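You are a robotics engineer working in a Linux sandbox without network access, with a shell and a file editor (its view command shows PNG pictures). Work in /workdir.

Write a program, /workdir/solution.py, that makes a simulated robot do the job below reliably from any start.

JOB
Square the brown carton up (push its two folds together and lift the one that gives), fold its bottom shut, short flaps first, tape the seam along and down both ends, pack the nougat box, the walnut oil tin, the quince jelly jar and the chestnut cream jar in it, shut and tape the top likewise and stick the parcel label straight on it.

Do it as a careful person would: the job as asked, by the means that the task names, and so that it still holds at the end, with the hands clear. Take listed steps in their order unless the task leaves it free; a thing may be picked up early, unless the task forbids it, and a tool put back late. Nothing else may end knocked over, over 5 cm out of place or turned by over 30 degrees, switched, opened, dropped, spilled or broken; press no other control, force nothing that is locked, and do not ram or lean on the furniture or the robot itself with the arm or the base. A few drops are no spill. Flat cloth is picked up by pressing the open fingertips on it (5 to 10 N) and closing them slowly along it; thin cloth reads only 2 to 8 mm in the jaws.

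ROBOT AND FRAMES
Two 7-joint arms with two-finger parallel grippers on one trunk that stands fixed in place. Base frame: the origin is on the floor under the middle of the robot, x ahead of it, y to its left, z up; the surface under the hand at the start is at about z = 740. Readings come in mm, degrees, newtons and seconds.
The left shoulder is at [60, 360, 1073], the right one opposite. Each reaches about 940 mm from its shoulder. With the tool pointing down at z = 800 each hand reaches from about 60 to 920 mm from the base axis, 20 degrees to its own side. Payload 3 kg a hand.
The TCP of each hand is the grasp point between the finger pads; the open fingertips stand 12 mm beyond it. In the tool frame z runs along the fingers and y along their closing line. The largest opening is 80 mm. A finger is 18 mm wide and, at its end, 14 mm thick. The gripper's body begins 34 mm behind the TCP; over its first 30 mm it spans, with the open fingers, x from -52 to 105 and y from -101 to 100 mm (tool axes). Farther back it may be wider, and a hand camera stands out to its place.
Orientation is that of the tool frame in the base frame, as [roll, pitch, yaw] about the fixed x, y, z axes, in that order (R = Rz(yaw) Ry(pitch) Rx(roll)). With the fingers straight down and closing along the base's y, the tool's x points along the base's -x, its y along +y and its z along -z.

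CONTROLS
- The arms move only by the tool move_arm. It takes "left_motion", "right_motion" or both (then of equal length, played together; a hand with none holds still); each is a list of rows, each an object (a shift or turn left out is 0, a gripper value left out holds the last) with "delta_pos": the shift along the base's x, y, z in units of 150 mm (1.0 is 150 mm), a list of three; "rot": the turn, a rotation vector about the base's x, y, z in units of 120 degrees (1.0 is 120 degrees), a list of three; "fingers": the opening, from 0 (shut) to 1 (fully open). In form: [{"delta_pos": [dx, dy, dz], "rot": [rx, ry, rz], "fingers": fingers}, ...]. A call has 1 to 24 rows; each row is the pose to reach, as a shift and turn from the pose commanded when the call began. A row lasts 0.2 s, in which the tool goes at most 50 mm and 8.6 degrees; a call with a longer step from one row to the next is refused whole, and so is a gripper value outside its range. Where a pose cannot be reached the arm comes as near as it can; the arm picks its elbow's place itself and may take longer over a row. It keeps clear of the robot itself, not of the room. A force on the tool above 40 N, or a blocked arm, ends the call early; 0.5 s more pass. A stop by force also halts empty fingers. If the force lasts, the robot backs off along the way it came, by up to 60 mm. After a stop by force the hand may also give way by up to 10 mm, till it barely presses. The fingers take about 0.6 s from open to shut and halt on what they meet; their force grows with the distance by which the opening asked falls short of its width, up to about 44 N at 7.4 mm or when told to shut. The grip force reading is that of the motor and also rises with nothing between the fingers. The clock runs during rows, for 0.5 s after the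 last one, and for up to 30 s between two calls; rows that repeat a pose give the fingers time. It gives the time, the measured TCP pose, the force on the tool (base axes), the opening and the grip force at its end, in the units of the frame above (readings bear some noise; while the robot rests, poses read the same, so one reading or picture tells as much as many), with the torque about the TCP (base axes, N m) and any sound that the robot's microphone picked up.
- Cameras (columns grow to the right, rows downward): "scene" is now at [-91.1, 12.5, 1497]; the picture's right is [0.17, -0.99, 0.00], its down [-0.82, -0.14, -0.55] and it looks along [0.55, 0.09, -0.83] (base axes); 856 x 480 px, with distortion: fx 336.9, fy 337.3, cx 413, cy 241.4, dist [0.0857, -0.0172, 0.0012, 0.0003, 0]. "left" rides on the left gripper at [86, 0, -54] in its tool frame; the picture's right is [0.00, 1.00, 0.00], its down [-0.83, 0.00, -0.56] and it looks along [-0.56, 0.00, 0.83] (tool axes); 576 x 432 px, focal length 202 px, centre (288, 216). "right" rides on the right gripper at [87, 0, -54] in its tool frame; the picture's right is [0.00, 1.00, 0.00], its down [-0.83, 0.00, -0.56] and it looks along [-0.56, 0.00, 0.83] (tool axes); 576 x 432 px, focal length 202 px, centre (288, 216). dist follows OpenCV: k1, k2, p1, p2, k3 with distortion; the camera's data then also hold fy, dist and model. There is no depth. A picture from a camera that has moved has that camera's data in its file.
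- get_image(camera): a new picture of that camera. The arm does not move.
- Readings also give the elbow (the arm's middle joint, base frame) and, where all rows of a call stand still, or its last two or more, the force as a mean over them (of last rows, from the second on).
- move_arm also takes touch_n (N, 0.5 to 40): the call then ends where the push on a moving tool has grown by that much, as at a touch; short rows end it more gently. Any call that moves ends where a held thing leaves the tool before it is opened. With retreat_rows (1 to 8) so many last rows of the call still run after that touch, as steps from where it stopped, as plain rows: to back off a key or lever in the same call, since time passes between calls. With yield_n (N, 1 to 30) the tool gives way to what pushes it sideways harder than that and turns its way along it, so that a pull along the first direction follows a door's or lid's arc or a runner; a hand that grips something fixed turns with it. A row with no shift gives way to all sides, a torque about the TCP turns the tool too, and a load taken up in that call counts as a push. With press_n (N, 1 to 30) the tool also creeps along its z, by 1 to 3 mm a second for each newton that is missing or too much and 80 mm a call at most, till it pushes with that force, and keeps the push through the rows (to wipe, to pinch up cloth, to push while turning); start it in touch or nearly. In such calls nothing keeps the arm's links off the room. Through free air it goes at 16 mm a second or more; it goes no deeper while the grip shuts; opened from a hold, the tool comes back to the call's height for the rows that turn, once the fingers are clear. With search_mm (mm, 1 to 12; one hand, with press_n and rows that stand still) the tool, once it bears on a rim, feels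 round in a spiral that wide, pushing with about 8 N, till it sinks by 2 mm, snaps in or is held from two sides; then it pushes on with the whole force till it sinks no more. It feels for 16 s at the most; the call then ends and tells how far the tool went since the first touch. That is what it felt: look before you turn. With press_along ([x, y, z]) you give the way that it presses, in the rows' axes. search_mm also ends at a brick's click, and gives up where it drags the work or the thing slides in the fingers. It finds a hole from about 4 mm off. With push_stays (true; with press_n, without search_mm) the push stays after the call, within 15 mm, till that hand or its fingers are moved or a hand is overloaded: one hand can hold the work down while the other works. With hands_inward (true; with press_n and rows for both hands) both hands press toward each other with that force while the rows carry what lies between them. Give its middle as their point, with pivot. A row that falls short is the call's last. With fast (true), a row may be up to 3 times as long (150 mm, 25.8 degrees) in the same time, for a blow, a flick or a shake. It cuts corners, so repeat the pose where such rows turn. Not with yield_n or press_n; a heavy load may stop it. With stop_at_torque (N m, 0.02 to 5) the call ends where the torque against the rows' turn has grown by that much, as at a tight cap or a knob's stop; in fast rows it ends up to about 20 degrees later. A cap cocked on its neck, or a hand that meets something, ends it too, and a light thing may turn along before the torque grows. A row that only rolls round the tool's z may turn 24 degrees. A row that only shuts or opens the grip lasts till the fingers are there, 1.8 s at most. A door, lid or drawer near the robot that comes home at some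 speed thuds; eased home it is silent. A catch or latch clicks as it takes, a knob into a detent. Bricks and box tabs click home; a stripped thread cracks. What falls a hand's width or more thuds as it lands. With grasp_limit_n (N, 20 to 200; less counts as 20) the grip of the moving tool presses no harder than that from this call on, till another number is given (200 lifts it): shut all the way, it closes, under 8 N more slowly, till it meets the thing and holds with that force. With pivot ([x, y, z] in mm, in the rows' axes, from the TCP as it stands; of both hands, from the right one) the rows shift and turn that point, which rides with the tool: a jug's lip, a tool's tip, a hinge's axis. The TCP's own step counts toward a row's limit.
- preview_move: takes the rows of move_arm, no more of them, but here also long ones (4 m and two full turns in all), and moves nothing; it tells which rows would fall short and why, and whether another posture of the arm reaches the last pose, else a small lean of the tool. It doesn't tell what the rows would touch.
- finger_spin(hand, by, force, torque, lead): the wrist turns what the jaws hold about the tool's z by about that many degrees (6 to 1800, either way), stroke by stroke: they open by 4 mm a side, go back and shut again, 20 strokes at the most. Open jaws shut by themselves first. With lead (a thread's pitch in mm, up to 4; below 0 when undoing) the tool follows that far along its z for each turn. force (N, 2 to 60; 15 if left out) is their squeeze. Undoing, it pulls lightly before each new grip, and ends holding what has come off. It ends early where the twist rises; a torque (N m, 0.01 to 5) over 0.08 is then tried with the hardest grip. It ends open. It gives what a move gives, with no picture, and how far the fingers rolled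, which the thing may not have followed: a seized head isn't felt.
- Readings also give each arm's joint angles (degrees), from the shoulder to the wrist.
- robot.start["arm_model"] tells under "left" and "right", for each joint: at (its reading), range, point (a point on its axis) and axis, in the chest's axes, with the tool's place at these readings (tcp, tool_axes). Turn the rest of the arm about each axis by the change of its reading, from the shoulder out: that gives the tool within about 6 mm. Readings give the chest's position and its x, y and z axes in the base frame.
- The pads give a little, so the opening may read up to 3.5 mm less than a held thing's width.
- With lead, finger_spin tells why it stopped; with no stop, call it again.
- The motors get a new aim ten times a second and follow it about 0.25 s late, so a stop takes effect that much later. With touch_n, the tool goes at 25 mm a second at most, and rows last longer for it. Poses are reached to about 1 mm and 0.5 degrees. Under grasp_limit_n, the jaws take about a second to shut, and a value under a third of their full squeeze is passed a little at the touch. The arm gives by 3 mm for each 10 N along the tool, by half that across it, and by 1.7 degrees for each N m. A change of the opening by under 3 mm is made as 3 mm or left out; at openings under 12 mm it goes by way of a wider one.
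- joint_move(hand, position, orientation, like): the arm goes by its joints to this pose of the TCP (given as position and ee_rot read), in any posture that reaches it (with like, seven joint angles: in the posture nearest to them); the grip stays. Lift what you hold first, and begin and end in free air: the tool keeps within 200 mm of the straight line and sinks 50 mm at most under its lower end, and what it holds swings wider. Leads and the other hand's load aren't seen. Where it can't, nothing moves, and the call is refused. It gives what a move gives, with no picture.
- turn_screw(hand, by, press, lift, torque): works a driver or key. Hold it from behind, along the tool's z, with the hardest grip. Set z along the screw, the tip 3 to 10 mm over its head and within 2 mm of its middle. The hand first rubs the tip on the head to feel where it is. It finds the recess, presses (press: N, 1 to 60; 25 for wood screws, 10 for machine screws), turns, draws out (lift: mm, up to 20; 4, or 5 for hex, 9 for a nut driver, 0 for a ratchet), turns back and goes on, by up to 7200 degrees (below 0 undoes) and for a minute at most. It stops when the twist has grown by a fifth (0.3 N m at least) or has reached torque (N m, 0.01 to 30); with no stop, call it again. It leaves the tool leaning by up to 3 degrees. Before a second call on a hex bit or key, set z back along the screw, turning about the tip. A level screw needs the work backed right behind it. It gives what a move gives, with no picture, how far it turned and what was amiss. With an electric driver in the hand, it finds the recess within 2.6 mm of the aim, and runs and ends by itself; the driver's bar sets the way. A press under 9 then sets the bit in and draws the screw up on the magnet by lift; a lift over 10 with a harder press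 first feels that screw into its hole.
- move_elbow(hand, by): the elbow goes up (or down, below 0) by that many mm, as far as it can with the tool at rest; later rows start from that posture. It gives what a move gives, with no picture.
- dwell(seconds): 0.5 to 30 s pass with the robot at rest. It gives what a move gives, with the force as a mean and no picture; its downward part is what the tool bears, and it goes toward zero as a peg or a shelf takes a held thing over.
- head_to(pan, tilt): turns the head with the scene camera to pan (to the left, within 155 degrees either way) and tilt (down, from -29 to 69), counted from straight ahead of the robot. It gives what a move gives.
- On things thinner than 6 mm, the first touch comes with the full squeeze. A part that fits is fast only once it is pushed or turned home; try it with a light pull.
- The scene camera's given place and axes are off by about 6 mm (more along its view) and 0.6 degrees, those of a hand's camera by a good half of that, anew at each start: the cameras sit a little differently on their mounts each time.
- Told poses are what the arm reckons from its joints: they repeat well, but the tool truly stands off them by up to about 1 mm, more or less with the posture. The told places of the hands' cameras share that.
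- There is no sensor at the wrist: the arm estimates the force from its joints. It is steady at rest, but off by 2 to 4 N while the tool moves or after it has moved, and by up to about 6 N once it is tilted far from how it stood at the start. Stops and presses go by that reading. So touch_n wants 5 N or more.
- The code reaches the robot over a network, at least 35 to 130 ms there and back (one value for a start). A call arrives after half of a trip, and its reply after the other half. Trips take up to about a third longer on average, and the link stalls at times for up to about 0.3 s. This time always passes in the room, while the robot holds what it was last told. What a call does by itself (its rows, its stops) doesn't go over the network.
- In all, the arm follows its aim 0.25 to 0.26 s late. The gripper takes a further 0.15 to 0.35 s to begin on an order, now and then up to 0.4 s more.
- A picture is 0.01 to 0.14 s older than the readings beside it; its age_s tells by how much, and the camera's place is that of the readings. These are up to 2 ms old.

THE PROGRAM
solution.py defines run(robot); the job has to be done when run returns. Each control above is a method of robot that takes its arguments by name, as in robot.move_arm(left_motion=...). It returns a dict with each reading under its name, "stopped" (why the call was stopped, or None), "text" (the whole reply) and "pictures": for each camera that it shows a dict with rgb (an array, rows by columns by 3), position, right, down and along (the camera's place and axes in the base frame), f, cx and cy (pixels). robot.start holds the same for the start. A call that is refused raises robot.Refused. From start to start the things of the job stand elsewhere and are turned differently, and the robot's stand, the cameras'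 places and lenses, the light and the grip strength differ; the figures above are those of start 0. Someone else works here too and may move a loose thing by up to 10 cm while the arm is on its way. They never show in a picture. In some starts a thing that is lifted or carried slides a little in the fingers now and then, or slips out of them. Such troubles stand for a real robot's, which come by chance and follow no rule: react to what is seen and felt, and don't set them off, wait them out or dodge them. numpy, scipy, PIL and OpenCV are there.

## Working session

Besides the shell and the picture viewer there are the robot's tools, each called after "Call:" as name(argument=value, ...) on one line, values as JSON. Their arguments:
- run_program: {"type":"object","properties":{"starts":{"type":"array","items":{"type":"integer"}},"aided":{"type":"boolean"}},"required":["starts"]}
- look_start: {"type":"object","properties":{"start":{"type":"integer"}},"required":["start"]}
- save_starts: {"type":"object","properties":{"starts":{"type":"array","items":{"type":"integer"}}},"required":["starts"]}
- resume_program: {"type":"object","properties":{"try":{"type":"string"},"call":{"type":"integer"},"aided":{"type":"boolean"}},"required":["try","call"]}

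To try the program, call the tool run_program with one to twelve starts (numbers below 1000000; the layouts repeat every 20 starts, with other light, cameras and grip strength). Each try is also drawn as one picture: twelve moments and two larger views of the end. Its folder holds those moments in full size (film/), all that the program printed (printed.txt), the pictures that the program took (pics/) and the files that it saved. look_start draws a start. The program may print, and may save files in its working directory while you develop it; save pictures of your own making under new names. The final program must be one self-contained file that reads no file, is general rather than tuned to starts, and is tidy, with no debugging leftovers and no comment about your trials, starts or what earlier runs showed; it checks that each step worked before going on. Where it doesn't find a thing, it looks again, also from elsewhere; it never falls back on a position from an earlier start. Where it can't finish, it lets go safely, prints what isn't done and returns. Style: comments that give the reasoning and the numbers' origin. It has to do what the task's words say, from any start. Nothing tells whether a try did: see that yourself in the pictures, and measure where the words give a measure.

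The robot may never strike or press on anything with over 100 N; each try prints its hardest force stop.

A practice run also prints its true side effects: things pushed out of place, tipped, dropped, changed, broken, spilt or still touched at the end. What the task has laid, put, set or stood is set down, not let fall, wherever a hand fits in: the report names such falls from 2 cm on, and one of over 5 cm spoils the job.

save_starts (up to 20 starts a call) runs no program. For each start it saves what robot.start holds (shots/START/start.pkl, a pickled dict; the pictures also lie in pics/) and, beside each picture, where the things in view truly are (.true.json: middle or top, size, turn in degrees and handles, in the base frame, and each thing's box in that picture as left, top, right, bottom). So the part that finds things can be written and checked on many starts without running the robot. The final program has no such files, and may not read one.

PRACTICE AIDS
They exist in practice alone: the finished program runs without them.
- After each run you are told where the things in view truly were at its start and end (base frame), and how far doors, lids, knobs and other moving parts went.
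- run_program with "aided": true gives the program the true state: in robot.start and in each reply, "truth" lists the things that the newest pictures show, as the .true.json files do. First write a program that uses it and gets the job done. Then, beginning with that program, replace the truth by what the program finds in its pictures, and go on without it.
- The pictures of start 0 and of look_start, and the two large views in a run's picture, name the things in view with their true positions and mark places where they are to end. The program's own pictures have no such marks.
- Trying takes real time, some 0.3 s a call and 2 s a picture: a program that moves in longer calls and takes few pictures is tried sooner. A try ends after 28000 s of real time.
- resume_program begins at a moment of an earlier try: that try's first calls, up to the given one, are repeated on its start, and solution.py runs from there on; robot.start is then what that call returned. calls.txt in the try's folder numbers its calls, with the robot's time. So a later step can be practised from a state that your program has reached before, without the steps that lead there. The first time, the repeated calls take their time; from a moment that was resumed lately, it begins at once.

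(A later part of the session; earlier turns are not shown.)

```bash
cd /workdir && head -c 29000 src/d_job.py
```

```text
# --------------------------------------------------------------------------------------------------------- job

# Grips on the tape gun, as the hand's pose in the gun's axes. Both take the handle's front end, near the weight.
CARRY_GRIP = vec(-35, -17, 32), frame(-Z, -X)
WORK_GRIP = vec(-35, -17, 32), turn(Y, -25) @ frame(-Z, X)
ROLLER = vec(141.5, -49.5, 29)                              # the middle of its roller, whose radius is 12
TAB = 46                                                    # the leaflet shows the tape half way down the end walls

# How each good is packed: its place (along u, v and up), the camera's side there, the hand's lean from that side,
# how far from the middle and how deep the fingers take it, and the force. The hand (202 by 157 mm) only fits
# into the carton, or over its rim, in these ways. The short flaps make the floor 4 mm higher at the ends.
Packing = namedtuple('Packing', 'slot camera lean offset depth newtons')
PACKING = {
    NOUGAT: Packing(vec(0, -30, 5), Y, 12, 22, 14, 25),
    TIN: Packing(vec(0, 46.5, 5), Y, 15, 0, 32, 200),
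    QUINCE: Packing(vec(-55, 0, 9), X, 0, 0, 12, 200),
    CHESTNUT: Packing(vec(55, 0, 9), -X, 0, 0, 12, 200),
}
CIRCLE = np.vstack([drum(0, 0, 140, [0]), drum(0, 0, 210, [120])])  # the room in which the carton and the fingers turn
FOOTING = drum(0, 0, 105, [0])                              # this much of it has to be table
EDGE = (-9, 0, 12)                                          # the fingertips' edge away from the camera


def swings(a, b):
    """Ways from one pose to another with the wrist turning either way round."""
    middle = between(a, b, 0.5)
    return [[a, middle, b], [a, (middle[0], turn(Z, 180) @ middle[1]), b]]


def load_points(block, grip):
    """The hand and what it holds, in tool axes."""
    return np.vstack([hand_points(30), (block.points(30) - grip[0]) @ grip[1]])


class Job:
    def __init__(self, robot):
        self.rig = Rig(robot)
        self.eyes, self.things = Eyes(self.rig), self.rig.things
        self.carton = self.station = self.gun_home = None
        self.expected, self.attempt, self.packed = [], 0, set()

    # ------------------------------------------------------------------------------------------ ways of working

    def achieve(self, what, done, action, tries=3):
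        """Acts on the carton and looks at it until it is as it should be."""
        for self.attempt in range(tries):
            if done(self.carton):
                return
            self.expected = []                              # the action says how it may leave the carton
            note('ACT', what, action.__name__, '#%d' % self.rig.robot.n)
            try:
                action(self.carton)
            except Trouble as trouble:
                print(f'While trying to {what}: {trouble}')
                note('TROUBLE', what, trouble)
                self.expected *= not isinstance(trouble, Cramped)
                self.back_off()
            self.carton = self.eyes.carton(*self.expected, self.carton)
            tr(self.rig)
        if not done(self.carton):
            raise Trouble(f'could not {what}')

    def back_off(self):
        """Lets go and draws the hands back along their fingers, then up."""
        rig = self.rig
        for hand in HANDS:
            if rig.aim[hand][0][2] < CLEAR - 5:
                with suppress(Trouble):
                    rig.grip(hand, min(80, rig.width(hand) + 12))
                    rig.slide(hand, -40 * rig.aim[hand][1][:, 2], step=10)
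        for hand in HANDS:
            with suppress(Trouble):
                rig.rise(hand)

    def best(self, options, enough=10, least=0):
        """The first option (hand, ..., its way or both hands' ways) that is followed with ease, else the easiest."""
        eases = []
        for option in options:
            ways = option[-1] if isinstance(option[-1], dict) else {option[0]: option[-1]}
            eases.append((self.rig.ease(**ways), option))
            if eases[-1][0] >= enough:
                break
        ease, option = max(eases, key=lambda pair: pair[0], default=(0, None))
        note('  best', len(eases), round(ease))
        if ease <= least:
            raise Cramped('neither arm finds a way')
        return option

    def free_place(self, wish, cloud, footing, but=(), also=()):
        """The place near a wish at which a cloud of points is clear of all things and others are on the table.

        The arms' reach is wide but shallow, so it rather gives way sideways.
        """
        spots = Plan(level(wish), (300, 400), 10).points.reshape(-1, 3)
        spots = spots[self.eyes.table.distance(spots[:, None] + footing).max(1) < 0]
        blocks = [thing for name, thing in self.things.items() if name not in but] + list(also)
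        for spot in spots[np.argsort(np.linalg.norm((spots - level(wish)) * (3, 1, 0), axis=1))]:
            if all(block.distance(cloud + spot).min() > 8 for block in blocks):
                return spot
        return None

    def take(self, name, choose, newtons=200):
        """Grips a thing. choose gives (hand, opening, way) for it; the way begins with the grip."""
        rig, eyes = self.rig, self.eyes
        for _ in range(4):
            before = self.things[name]
            hand, opening, way = choose(before)
            over = shifted(way[0], Z * 70)
            rig.prepare(fingers=opening, but=name, **{hand: [over] + way})
            rig.move(**{hand: over})
            if not eyes.spot(name, [eyes.view(hand)], before.foot):       # someone may have moved it meanwhile
                eyes.find(name, eyes.overview(before.foot))
                continue
            thing = self.things[name]
            twist = wrap(thing.yaw - before.yaw, 360 if name == GUN else 180) * (len(KINDS[name].yaws) > 1)
            if distance(thing.foot, before.foot) < 7 and abs(twist) < 7:
                grip = thing.foot + turn(Z, twist) @ (way[0][0] - before.foot), turn(Z, twist) @ way[0][1]
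                rig.move(step=15, **{hand: [shifted(grip, Z * 50), grip]})
                if rig.grip(hand, 0, newtons) < 15:
                    raise Trouble(f'the fingers missed the {name}')
                note('  took', name, rig.width(hand), rig.force(hand).round())
                return hand, opening, [grip] + way[1:]
        raise Trouble(f'the {name} is not where it seemed to be')

    def grips(self, name, thing, packing, camera=-X):
        """Grips on a good, as (opening, pose): first those with the most room and the camera on the given side."""
        size, found = 2 * KINDS[name].body.half, []
        for angle in {NOUGAT: (0, 180), TIN: (0, 180, 90, 270)}.get(name, range(0, 360, 30)):
            along = heading(thing.yaw + angle)
            pose = (thing.foot + along * packing.offset + Z * (size[2] - packing.depth + 12),
                    leaning(along, -along, packing.lean))
            for slack in (22, 12):
                opening = size[int(angle % 180 == 0)] + slack
                room = self.rig.room([shifted(pose, Z * 200), pose], hand_points(opening), name, [self.carton.block()])
                if room > 2:
                    edgewise = name == TIN and angle % 180 > 0
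                    found.append((min(room, 8) + slack / 2 + 2 * along @ camera - 6 * edgewise, opening, pose))
                    break
        return [grip[1:] for grip in sorted(found, key=lambda grip: -grip[0])]

    def carry(self, name, choose):
        """Takes a good along a way whose last poses lead straight down to its place, and lets go there."""
        rig = self.rig
        hand, _, way = self.take(name, choose, PACKING[name].newtons)
        width = rig.width(hand)
        try:
            rig.move(step=10, **{hand: at_height(way[0], min(way[0][0][2] + 40, way[1][0][2]))})
            rig.move(step=30, **{hand: way[1:-2]})
            rig.move(step=10, **{hand: way[-2]})
            rig.move(step=4, **{hand: way[-1]})
        except Trouble:
            if abs(rig.width(hand) - width) < 4:            # still in the hand: back to where it stood
                rig.move(step=25, **{hand: [at_height(rig.aim[hand], way[1][0][2]), way[2], way[1]]})
                rig.move(step=8, **{hand: way[0]})
            raise
        note('  carried', name, rig.force(hand).round(), KNOWN.get(name, {}).get('foot_top_z'))
        if abs(rig.width(hand) - width) > 4:
            raise Trouble(f'the {name} has slipped from the fingers')
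        rig.grip(hand, width + 14)
        rig.move(step=15, **{hand: [way[-2], shifted(way[-2], Z * 60)]})

    # ------------------------------------------------------------------------------------------------ making room

    def survey(self):
        """Finds everything and takes the gun out of the way."""
        self.carton = self.eyes.survey()
        self.gun_home = self.things[GUN]
        self.choose_station()
        self.move_gun(self.gun_stands())

    def choose_station(self):
        """The place where the carton is worked on has room for it lying flat and for the hands at their widest."""
        flat, lying = Carton(-Y * HALF_SHORT, -90, lying=True, skew=2), Carton((0, 0), -90, lying=True, shut_below=True)
        poses = self.rolling_way(lying, lying.but(lying=False), 'left', 45)[::2]
        poses += self.rolling_way(Carton((0, 0), -90, lying=False), lying, 'left', 45)[::2]
        poses += [self.left_stop(flat, a, -15) for a in (2, 60, 75, 92)]
        shape = np.vstack([hand_points(80, 30), drum(0, 0, 55, (-130, -200))])            # with the wrist
        hands = np.vstack([shape @ R.T + p - Z * TABLE for p, R in poses])
        cloud = np.vstack([flat.block().points(25) - Z * TABLE, hands + Y * 8, CIRCLE])
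        self.station = self.free_place(vec(500, -180), cloud, FOOTING, but=[GUN])
        if self.station is None or self.station[1] < -290:  # so far right, the left arm would be at full stretch
            self.station = self.free_place(vec(500, -180), cloud, FOOTING, but=[GUN, *GOODS])
        if self.station is None:
            raise Trouble('there is no room on the table')
        note('station', self.station, 'table', self.eyes.table.foot)
        for name in GOODS * 2:
            if name in self.things and self.things[name].distance(cloud + self.station).min() < 5:
                with suppress(Trouble):
                    self.set_aside(name, self.things[name].foot, cloud + self.station)
                self.back_off()
                self.eyes.find(name, self.eyes.overview(self.things[name].foot, 200))

    def set_aside(self, name, wish, keep_free):
        """Moves a good or, if it is hemmed in, a neighbour of it."""
        foot = self.things[name].foot
        around = np.vstack([keep_free, Block(foot, (170, 170, 20)).points(25)])
        for good in sorted(set(GOODS) & set(self.things), key=lambda good: distance(self.things[good].foot, foot)):
            with suppress(Cramped):
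                return self.move_good(good, *((wish, keep_free) if good == name else (self.things[good].foot, around)))
        raise Cramped(f'the {name} is hemmed in')

    def move_good(self, name, wish, keep_free):
        """Moves a good as near to a wish as it can stand clear of some points, with room round it for the hand."""
        rig, body, carton = self.rig, KINDS[name].body, self.carton.block()
        upright = PACKING[name]._replace(lean=0, offset=0, depth=23 if name == TIN else 12)
        others = [thing for other, thing in self.things.items() if other != name] + [carton]

        def moves(thing):
            spots = Plan(level(wish), (300, 400), 20).points.reshape(-1, 3)
            for spot in spots[np.argsort(np.linalg.norm(spots - level(wish), axis=1))]:
                moved = body.put(spot, thing.yaw)
                if (self.eyes.table.distance(spot) < -60 and distance(spot, thing.foot) > 20 and spot[0] < 680
                        and min(other.distance(moved.points(15)).min() for other in others) > 35
                        and moved.distance(keep_free).min() > 20
                        and all(self.grips(name, body.put(spot + 6 * heading(a), thing.yaw), PACKING[name])
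                                for a in (0, 120, 240))):
                    yield spot - thing.foot

        def lifts(thing):
            for by, (opening, grip), hand in product(islice(moves(thing), 3), self.grips(name, thing, upright)[:4], HANDS):
                low = rig.room([grip, shifted(grip, by)], load_points(thing, grip), name, [carton]) > 5
                way = [shifted(grip, by * share + Z * (15 if low else 100)) for share in (0, 0.5, 1)]
                if rig.room(way + [shifted(grip, by)], hand_points(opening), name, [carton]) > 3:
                    yield hand, opening, [grip] + way + [shifted(grip, by + Z * 14), shifted(grip, by)]

        def slides(thing):
            top, cloud = thing.foot + Z * (2 * body.half[2] + 5), thing.points(15)
            gap = min(4, min(other.distance(cloud).min() for other in others) - 1)
            for by in moves(thing):
                if rig.room([(0 * by, np.eye(3)), (by, np.eye(3))], cloud, name, [carton]) > gap:
                    for hand, angle in product(HANDS, (180, 135, 225, 90, 270)):
                        way = [place(point, leaning(heading(angle))) for point in (top + Z * 100, top, top + by)]
                        if rig.room(way, hand_points(0), name, [carton]) > 3:
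                            yield hand, by, way

        rig.park(*HANDS)
        try:
            note('  aside', name)
            return self.carry(name, lambda thing: self.best(lifts(thing)))
        except Cramped:
            if name != NOUGAT:
                raise
        # Where the low box leaves no room for the fingers, their tips slide it away by its top.
        thing = self.things[name]
        hand, by, way = self.best(islice(slides(thing), 30))
        note('  slide', by)
        rig.prepare(fingers=0, but=name, **{hand: way})
        rig.move(**{hand: way[0]})
        if not self.eyes.spot(name, [self.eyes.view(hand)], thing.foot) or distance(self.things[name].foot, thing.foot) > 7:
            raise Trouble(f'the {name} is not where it was')
        rig.move(step=15, **{hand: way[1]})
        if rig.feel(hand, -Z, 6, 12):
            rig.slide(hand, by, step=8)
            self.things[name] = body.put(thing.foot + by, thing.yaw)
        return rig.slide(hand, Z * 60, step=15)

    def gun_stands(self):
        """Places for the gun beside the station; with its head towards the robot it is the easiest to work with."""
        bench = Block(self.station - Y * 30, (330, 720, 300))
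        wish = bench.centre - X * 40 - Y * 420
        for yaw in (195, 170, 220, 45, 70, 20):
            cloud = KINDS[GUN].body.points(25) @ turn(Z, yaw).T
            foot = self.free_place(wish, cloud, cloud * 0.9, but=[GUN], also=[bench])
            if foot is not None and all(self.rig.ease(right=[compose((foot, turn(Z, yaw)), grip)]) > 8
                                        for grip in (WORK_GRIP, CARRY_GRIP)):
                yield foot, yaw

    def move_gun(self, stands):
        """Carries the gun, level and low, to the first of these places (foot, yaw) that it can be taken to."""
        rig, body, stands = self.rig, KINDS[GUN].body, list(stands)

        def options(gun):
            for lift in (70, 200):
                for foot, yaw in stands:
                    start, end = (compose((p, turn(Z, a)), CARRY_GRIP) for p, a in ((gun.foot, gun.yaw), (foot, yaw)))
                    for way in swings(shifted(start, Z * lift), shifted(end, Z * lift)):
                        if rig.room(way, load_points(body, CARRY_GRIP), GUN, [self.carton.block()]) > 15:
                            yield 'right', 60, [start] + way + [end]

        for _ in range(4):
            gun = self.things[GUN]
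            if any(distance(gun.foot, foot) < 20 and abs(wrap(gun.yaw - yaw)) < 10 for foot, yaw in stands):
                return
            try:
                way = self.take(GUN, lambda gun: self.best(options(gun)))[2]
                rig.move(right=way[1], step=12)
                rig.move(right=way[2:-1], step=25, swing=6)
                self.set_gun_down(way[-1], CARRY_GRIP)
            except Trouble as trouble:
                print(f'While moving the tape gun: {trouble}')
                note('TROUBLE gun', trouble)
                self.rescue_gun(CARRY_GRIP)
            self.eyes.find(GUN, [self.eyes.view('right'), self.eyes.view('scene')])
        raise Trouble('could not move the tape gun')

    def set_gun_down(self, pose, grip):
        """Lowers the gun till the table bears it, whichever way it hangs, and lets go."""
        rig = self.rig
        rig.move(right=shifted(pose, Z * 25), step=20)
        rig.move(right=shifted(pose, Z), step=5)
        foot, axes = compose(pose, inverse(grip))
        self.things[GUN] = KINDS[GUN].body.put(foot, bearing(axes[:, 0]))
        rig.grip('right', 60)
        rig.slide('right', Z * 70, step=20)
        rig.rise('right')

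    def rescue_gun(self, grip):
        """After a mishap: if the gun is still in the hand, it goes back where it was taken from."""
        rig, gun = self.rig, self.things[GUN]
        if 15 < rig.width('right') < 30:
            pose = compose((gun.foot, turn(Z, gun.yaw)), grip)
            with suppress(Trouble):
                if distance(rig.aim['right'][0], pose[0]) > 10:
                    rig.prepare(loaded=True, but=GUN, right=[pose])
                self.set_gun_down(pose, grip)
        self.back_off()

    def drag(self, carton):
        """Two spread fingertips press the lying carton flat and take it to the station; it turns late, when clear."""
        rig, goal = self.rig, carton.but(foot=self.station - Y * HALF_SHORT, yaw=-90, skew=2)
        self.expected = [goal, goal.but(skew=20, foot=goal.foot + Y * 5)]
        flat = level(carton.wall('front')[0]) + carton.u * HALF_SHORT
        press = [place(flat + carton.u * 150 * (cosd(a) - 1) + Z * (13 + 150 * sind(a)), leaning(-carton.v))
                 for a in np.linspace(max(carton.skew, 2), 2, 6)]
        way = [place(flat + s * (goal.foot - flat) + Z * 18, leaning(-heading(carton.yaw + 90 + s * s * (
            goal.yaw - carton.yaw)))) for s in np.linspace(0, 1, 7)]
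        rig.prepare(fingers=80, right=press + way)
        rig.move(right=shifted(press[0], Z * 30))
        rig.move(right=press, step=8)
        down = rig.feel('right', -Z, 9, 18) or 18
        rig.move(right=[shifted(pose, -Z * down) for pose in way[1:]], step=10, swing=3)
        rig.slide('right', Z * 30 + Y * 3, step=5)
        rig.slide('right', Z * 40 + Y * 15, step=10)

    # --------------------------------------------------------------------------------------------- squaring up

    def square_up(self):
        """Opens the lying carton and stands it on its top flaps."""
        def go_on(carton):
            astray = distance(level(carton.wall('front')[0]), self.station) > 25 or abs(carton.yaw + 90) > 6
            if astray and carton.skew < 8 and self.attempt < 3:
                return self.drag(carton)
            try:
                if carton.skew > 65:
                    return self.roll(carton)
                return self.prise(carton) if carton.skew < 8 else self.crank(carton)
            except Cramped:
                self.choose_station()
                return self.drag(carton)

        self.achieve('square the carton up', lambda c: not c.lying, go_on, tries=12)

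    @staticmethod
    def left_stop(carton, angle, push):
        """The left fingers' side against the left fold. As the wall there rises they lean away, and then climb it."""
        lean, up = np.interp(angle, [30, 60, 85], [0, 27, 42]), np.interp(angle, [60, 85], [0, 30])
        fold = level(carton.wall('front')[0] - carton.u * HALF_LONG)
        return place(fold + carton.u * (push + up * cosd(angle)) + Z * (1 + 18 * sind(lean) + up * sind(angle)),
                     leaning(-carton.u, -carton.u, lean), EDGE)

    def prise(self, carton):
        """Pushes the folds together and lifts the right one along its arc, which leaves the carton ajar."""
        rig, u = self.rig, carton.u
        self.expected = [carton.but(skew=19, foot=carton.foot - u * 4)]
        hinge = carton.wall('front')[0] + u * HALF_LONG

        def poses(angles, push=None):
            ways = {'left': [], 'right': []}
            for a in angles:                                # 11 mm too far is 30 N, which starts the right fold
                k = push or np.interp(a, [6, 10, 14, 20, 30, 45], [11 + self.attempt / 2, 8, 5, 3, 1, 0])
                fold = hinge + 150 * (u * cosd(a) + Z * sind(a)) + CARD * (u * sind(a) - Z * cosd(a))
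                ways['left'].append(self.left_stop(carton, min(a, 52), k))
                ways['right'].append(place(fold - u * k, leaning(u, u, -3), (-9, 0, np.interp(a, [2, 6], [8.5, 6]))))
            return ways

        beside, arc = poses([2], -15), poses([2, 6, 10, 14, 20, 30, 40, 50, 58])
        rig.prepare(fingers=0, **{hand: beside[hand] + arc[hand] for hand in HANDS})
        rig.move(**{hand: shifted(beside[hand][0], Z * 40) for hand in HANDS})
        rig.move(step=12, **beside)
        rig.move(step=3, **poses([2]))
        note('  pushed', rig.force('left').round(), rig.force('right').round())
        rig.move(step=4, swing=3, **arc)
        tr(rig, 'top')
        rig.move(step=6, swing=3, **poses([50, 40, 30, 20, 12], -1))     # eased back, or it would jump
        rig.move(step=15, left=shifted(rig.aim['left'], Z * 30 - u * 10), right=shifted(rig.aim['right'], Z * 30 + u * 20))

    def crank(self, carton):
        """Takes the raised fold between the open fingers and swings it well past upright, as it springs back."""
        rig, u = self.rig, carton.u
        front = carton.wall('front')[0]
        self.expected = [carton.but(skew=a, foot=front + u * HALF_SHORT * cosd(a)) for a in (77, 45, 13)]

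        def notch(a, gap=None):
            """One finger lies outside the fold, the other so far above the upper wall (below 0 it presses)."""
            gap = np.interp(a, [72, 88, 100, 130], [1, -5.5, -5, -2.5]) if gap is None else gap
            lean = np.interp(a, [10, 30, 110, 150], [20, 25, 25, 10])
            out, up = 150 * cosd(a), 150 * sind(a)
            z = up + CARD + gap - 45 * sind(lean)
            corners = [(out + CARD * sind(a), up - CARD * cosd(a)), (out, up + CARD)]
            touches = [x - (height - z) * sind(lean) / cosd(lean) for x, height in corners if height > z]
            if a > 30 and z < corners[0][1]:
                touches.append(out + ((z - up) * cosd(a) + CARD) / sind(a))
            R = leaning(-carton.v, u, lean)
            return place(front + u * (HALF_LONG + max(touches)) + Z * z, R, (0, 22.5 * np.sign(R[:, 1] @ u), 12))

        first = max(10, min(carton.skew - 3, 60))
        rise, over = np.r_[first, np.arange(first + 3, 92, 4), 92], [notch(a) for a in np.linspace(94, 131, 15)]
        right, left = [notch(a) for a in rise], [self.left_stop(carton, max(a, 60), -1 - 2.5 * (a > 70)) for a in rise]
        start = shifted(right[0], u * 4)
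        rig.prepare(fingers=0, right=[start] + right + over, left=left[:1] + left + left[-1:] * 15)
        rig.grip('right', 45)
        rig.move(left=shifted(left[0], Z * 40 - u * 12), right=shifted(start, Z * 50))
        rig.move(left=shifted(left[0], -u * 12), right=start, step=6)
        rig.move(left=left[0], step=4)
        rig.move(left=left, right=right, step=4, swing=3)
        tr(rig, 'at 92')
        rig.slide('left', -u * 10, step=1.5)                # past upright the right finger alone pins the carton down
        tr(rig, 'free')
        rig.slide('left', Z * 60 - u * 15)
        rig.rise('left')
        rig.move(right=over, step=4)
        tr(rig, 'at 131')
        rig.move(right=[notch(a, -3.5) for a in np.linspace(129, 80, 22)], step=5)
        rig.move(right=[notch(80, 4)] + [notch(a, 4) for a in range(78, 65, -2)], step=1.5)
        rig.slide('right', u * 20 + Z * 80, step=8)

    # -------------------------------------------------------------------------------------------------- folding

    def fold(self):
        """Shuts the upper flaps, short ones first. Left alone, they spring back to about 55 and 40 degrees."""
        def long_ones_in(c):
            return min(c.flap('front'), c.flap('back')) > 25

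        self.achieve('fold the short flaps', lambda c: long_ones_in(c) or min(c.flap('left'), c.flap('right')) > 42,
                     self.fold_short)
        self.achieve('fold the long flaps', long_ones_in, self.fold_long)

    def fold_short(self, carton):
        """The fingertips press on a flap's free edge and take it along its arc, past level."""
        rig, R = self.rig, leaning(-carton.v, carton.v, 20)
        self.expected = [carton.but(skew=90, flaps=np.where([0, 1, 0, 1], 56, carton.flaps))]
        arcs = [[place(carton.on_flap(side, a, 76) - 3 * carton.wall(side)[2], R, EDGE)
                 for a in np.linspace(carton.flap(side), 110, 23)] for side in ('right', 'left') if carton.flap(side) < 48]
        high = carton.middle[2] + 210
        rig.park('left')
        rig.prepare(fingers=0, right=sum(arcs, []))
        for arc in arcs:
            rig.move(right=[at_height(arc[0], high), shifted(arc[0], Z * 20)])
            rig.move(right=shifted(arc[0], Z * 6), step=5)
            down = (rig.feel('right', -Z, 5, 13) or 9) - 6
            note('  edge', down)
            arc = [shifted(pose, -Z * down * max(0, 1 - k / 8)) for k, pose in enumerate(arc)]
            rig.move(right=arc[1:], step=4)
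            rig.move(right=arc[:9:-1] + [at_height(arc[10], high)], step=12)
            tr(rig, 'short')

    def fold_long(self, carton):
        """The open right hand holds both short flaps down till the front flap covers them; then the back one."""
        rig, u, v = self.rig, carton.u, carton.v
        self.expected = [carton.but(flaps=[42, 86, 42, 86])]
        R = leaning(-v, v, 20)
        rolled = turn(v, -14) @ R                           # one short flap after the other, so that they don't meet

        def on_left_flap(angle):
            return place(carton.on_flap('left', angle, 76, 0) + Z * CARD * sind(angle) + v * 2 - u * 9, rolled,
                         (-9, 54 * np.sign(rolled[:, 1] @ -u), 12))

        def sweep(side, end, aside):
            """Fingers that lean out over a corner wedge the flap's edge inward, then press it down."""
            out = carton.wall(side)[2]
            R = leaning(unit(out + u * end), unit(out + u * end), 33)
            spot = tip(R, 0, -out - 2 * Z)
            way = [place(carton.on_flap(side, a, 74) + u * end * 88, R, spot * (0, 1, 1))
                   for a in np.linspace(min(carton.flap(side), 30) - 5, 45, 8)]
            way += [place(carton.on_flap(side, a, np.interp(a, [55, 90], [67, 60])) + u * end * 88, R, spot)
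                    for a in (55, 65, 75, 85, 90)]
            return [shifted(way[0], u * end * aside + Z * 60), shifted(way[0], Z * 20 + out * 10)] + way + [
                shifted(way[-1], -Z * 2)]

        hold = [on_left_flap(a) for a in (54, 62, 70)] + [place(carton.middle + v * 2 + Z * 50.5, R, EDGE)]
        front, back = sweep('front', -1, 200), sweep('back', 1, 50)
        rig.park('left')
        rig.prepare(fingers=80, right=hold)
        rig.move(right=shifted(hold[0], Z * 25))
        rig.move(right=hold, step=5, swing=3)
        tr(rig, 'held')
        rig.prepare(fingers=0, left=front[:11])
        rig.move(left=front[:2])
        rig.move(left=front[2:11], step=5)
        rig.slide('right', Z * 100 + v * 30, step=15)
        rig.move(left=front[11:], step=4)
        rig.slide('right', u * 150 + Z * 50)
        rig.prepare(fingers=0, right=back)
        rig.move(right=back[:2])
        rig.move(right=back[2:], step=5)
        tr(rig, 'shut')
        rig.move(left=front[:8:-1], right=back[:8:-1], step=8)
        rig.move(left=[shifted(front[9], Z * 40), front[0]], right=[shifted(back[9], Z * 40), back[0]])

    # --------------------------------------------------------------------------------------------------- taping

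    def shift(self, carton, foot, yaw):
        """One stroke that turns the standing carton between the open hands towards a yaw.

        Before and after, they push it towards a place, across the walls that they touch. The left hand is at ease
        on walls that face between 70 and 160 degrees, so a half turn takes three strokes.
        """
        rig, wanted = self.rig, yaw - carton.yaw
        facing = [(wrap(carton.yaw + 90 * k), half) for k, half in enumerate((113.5, 78.5) * 2)]
        by, normal, half = max(((np.clip(a + wanted, 70, 160) - a, a, half) for a, half in facing if 62 < a < 168),
                               key=lambda stroke: stroke[0] * np.sign(wanted))
        normals = np.array([heading(normal), heading(normal + by)])
```

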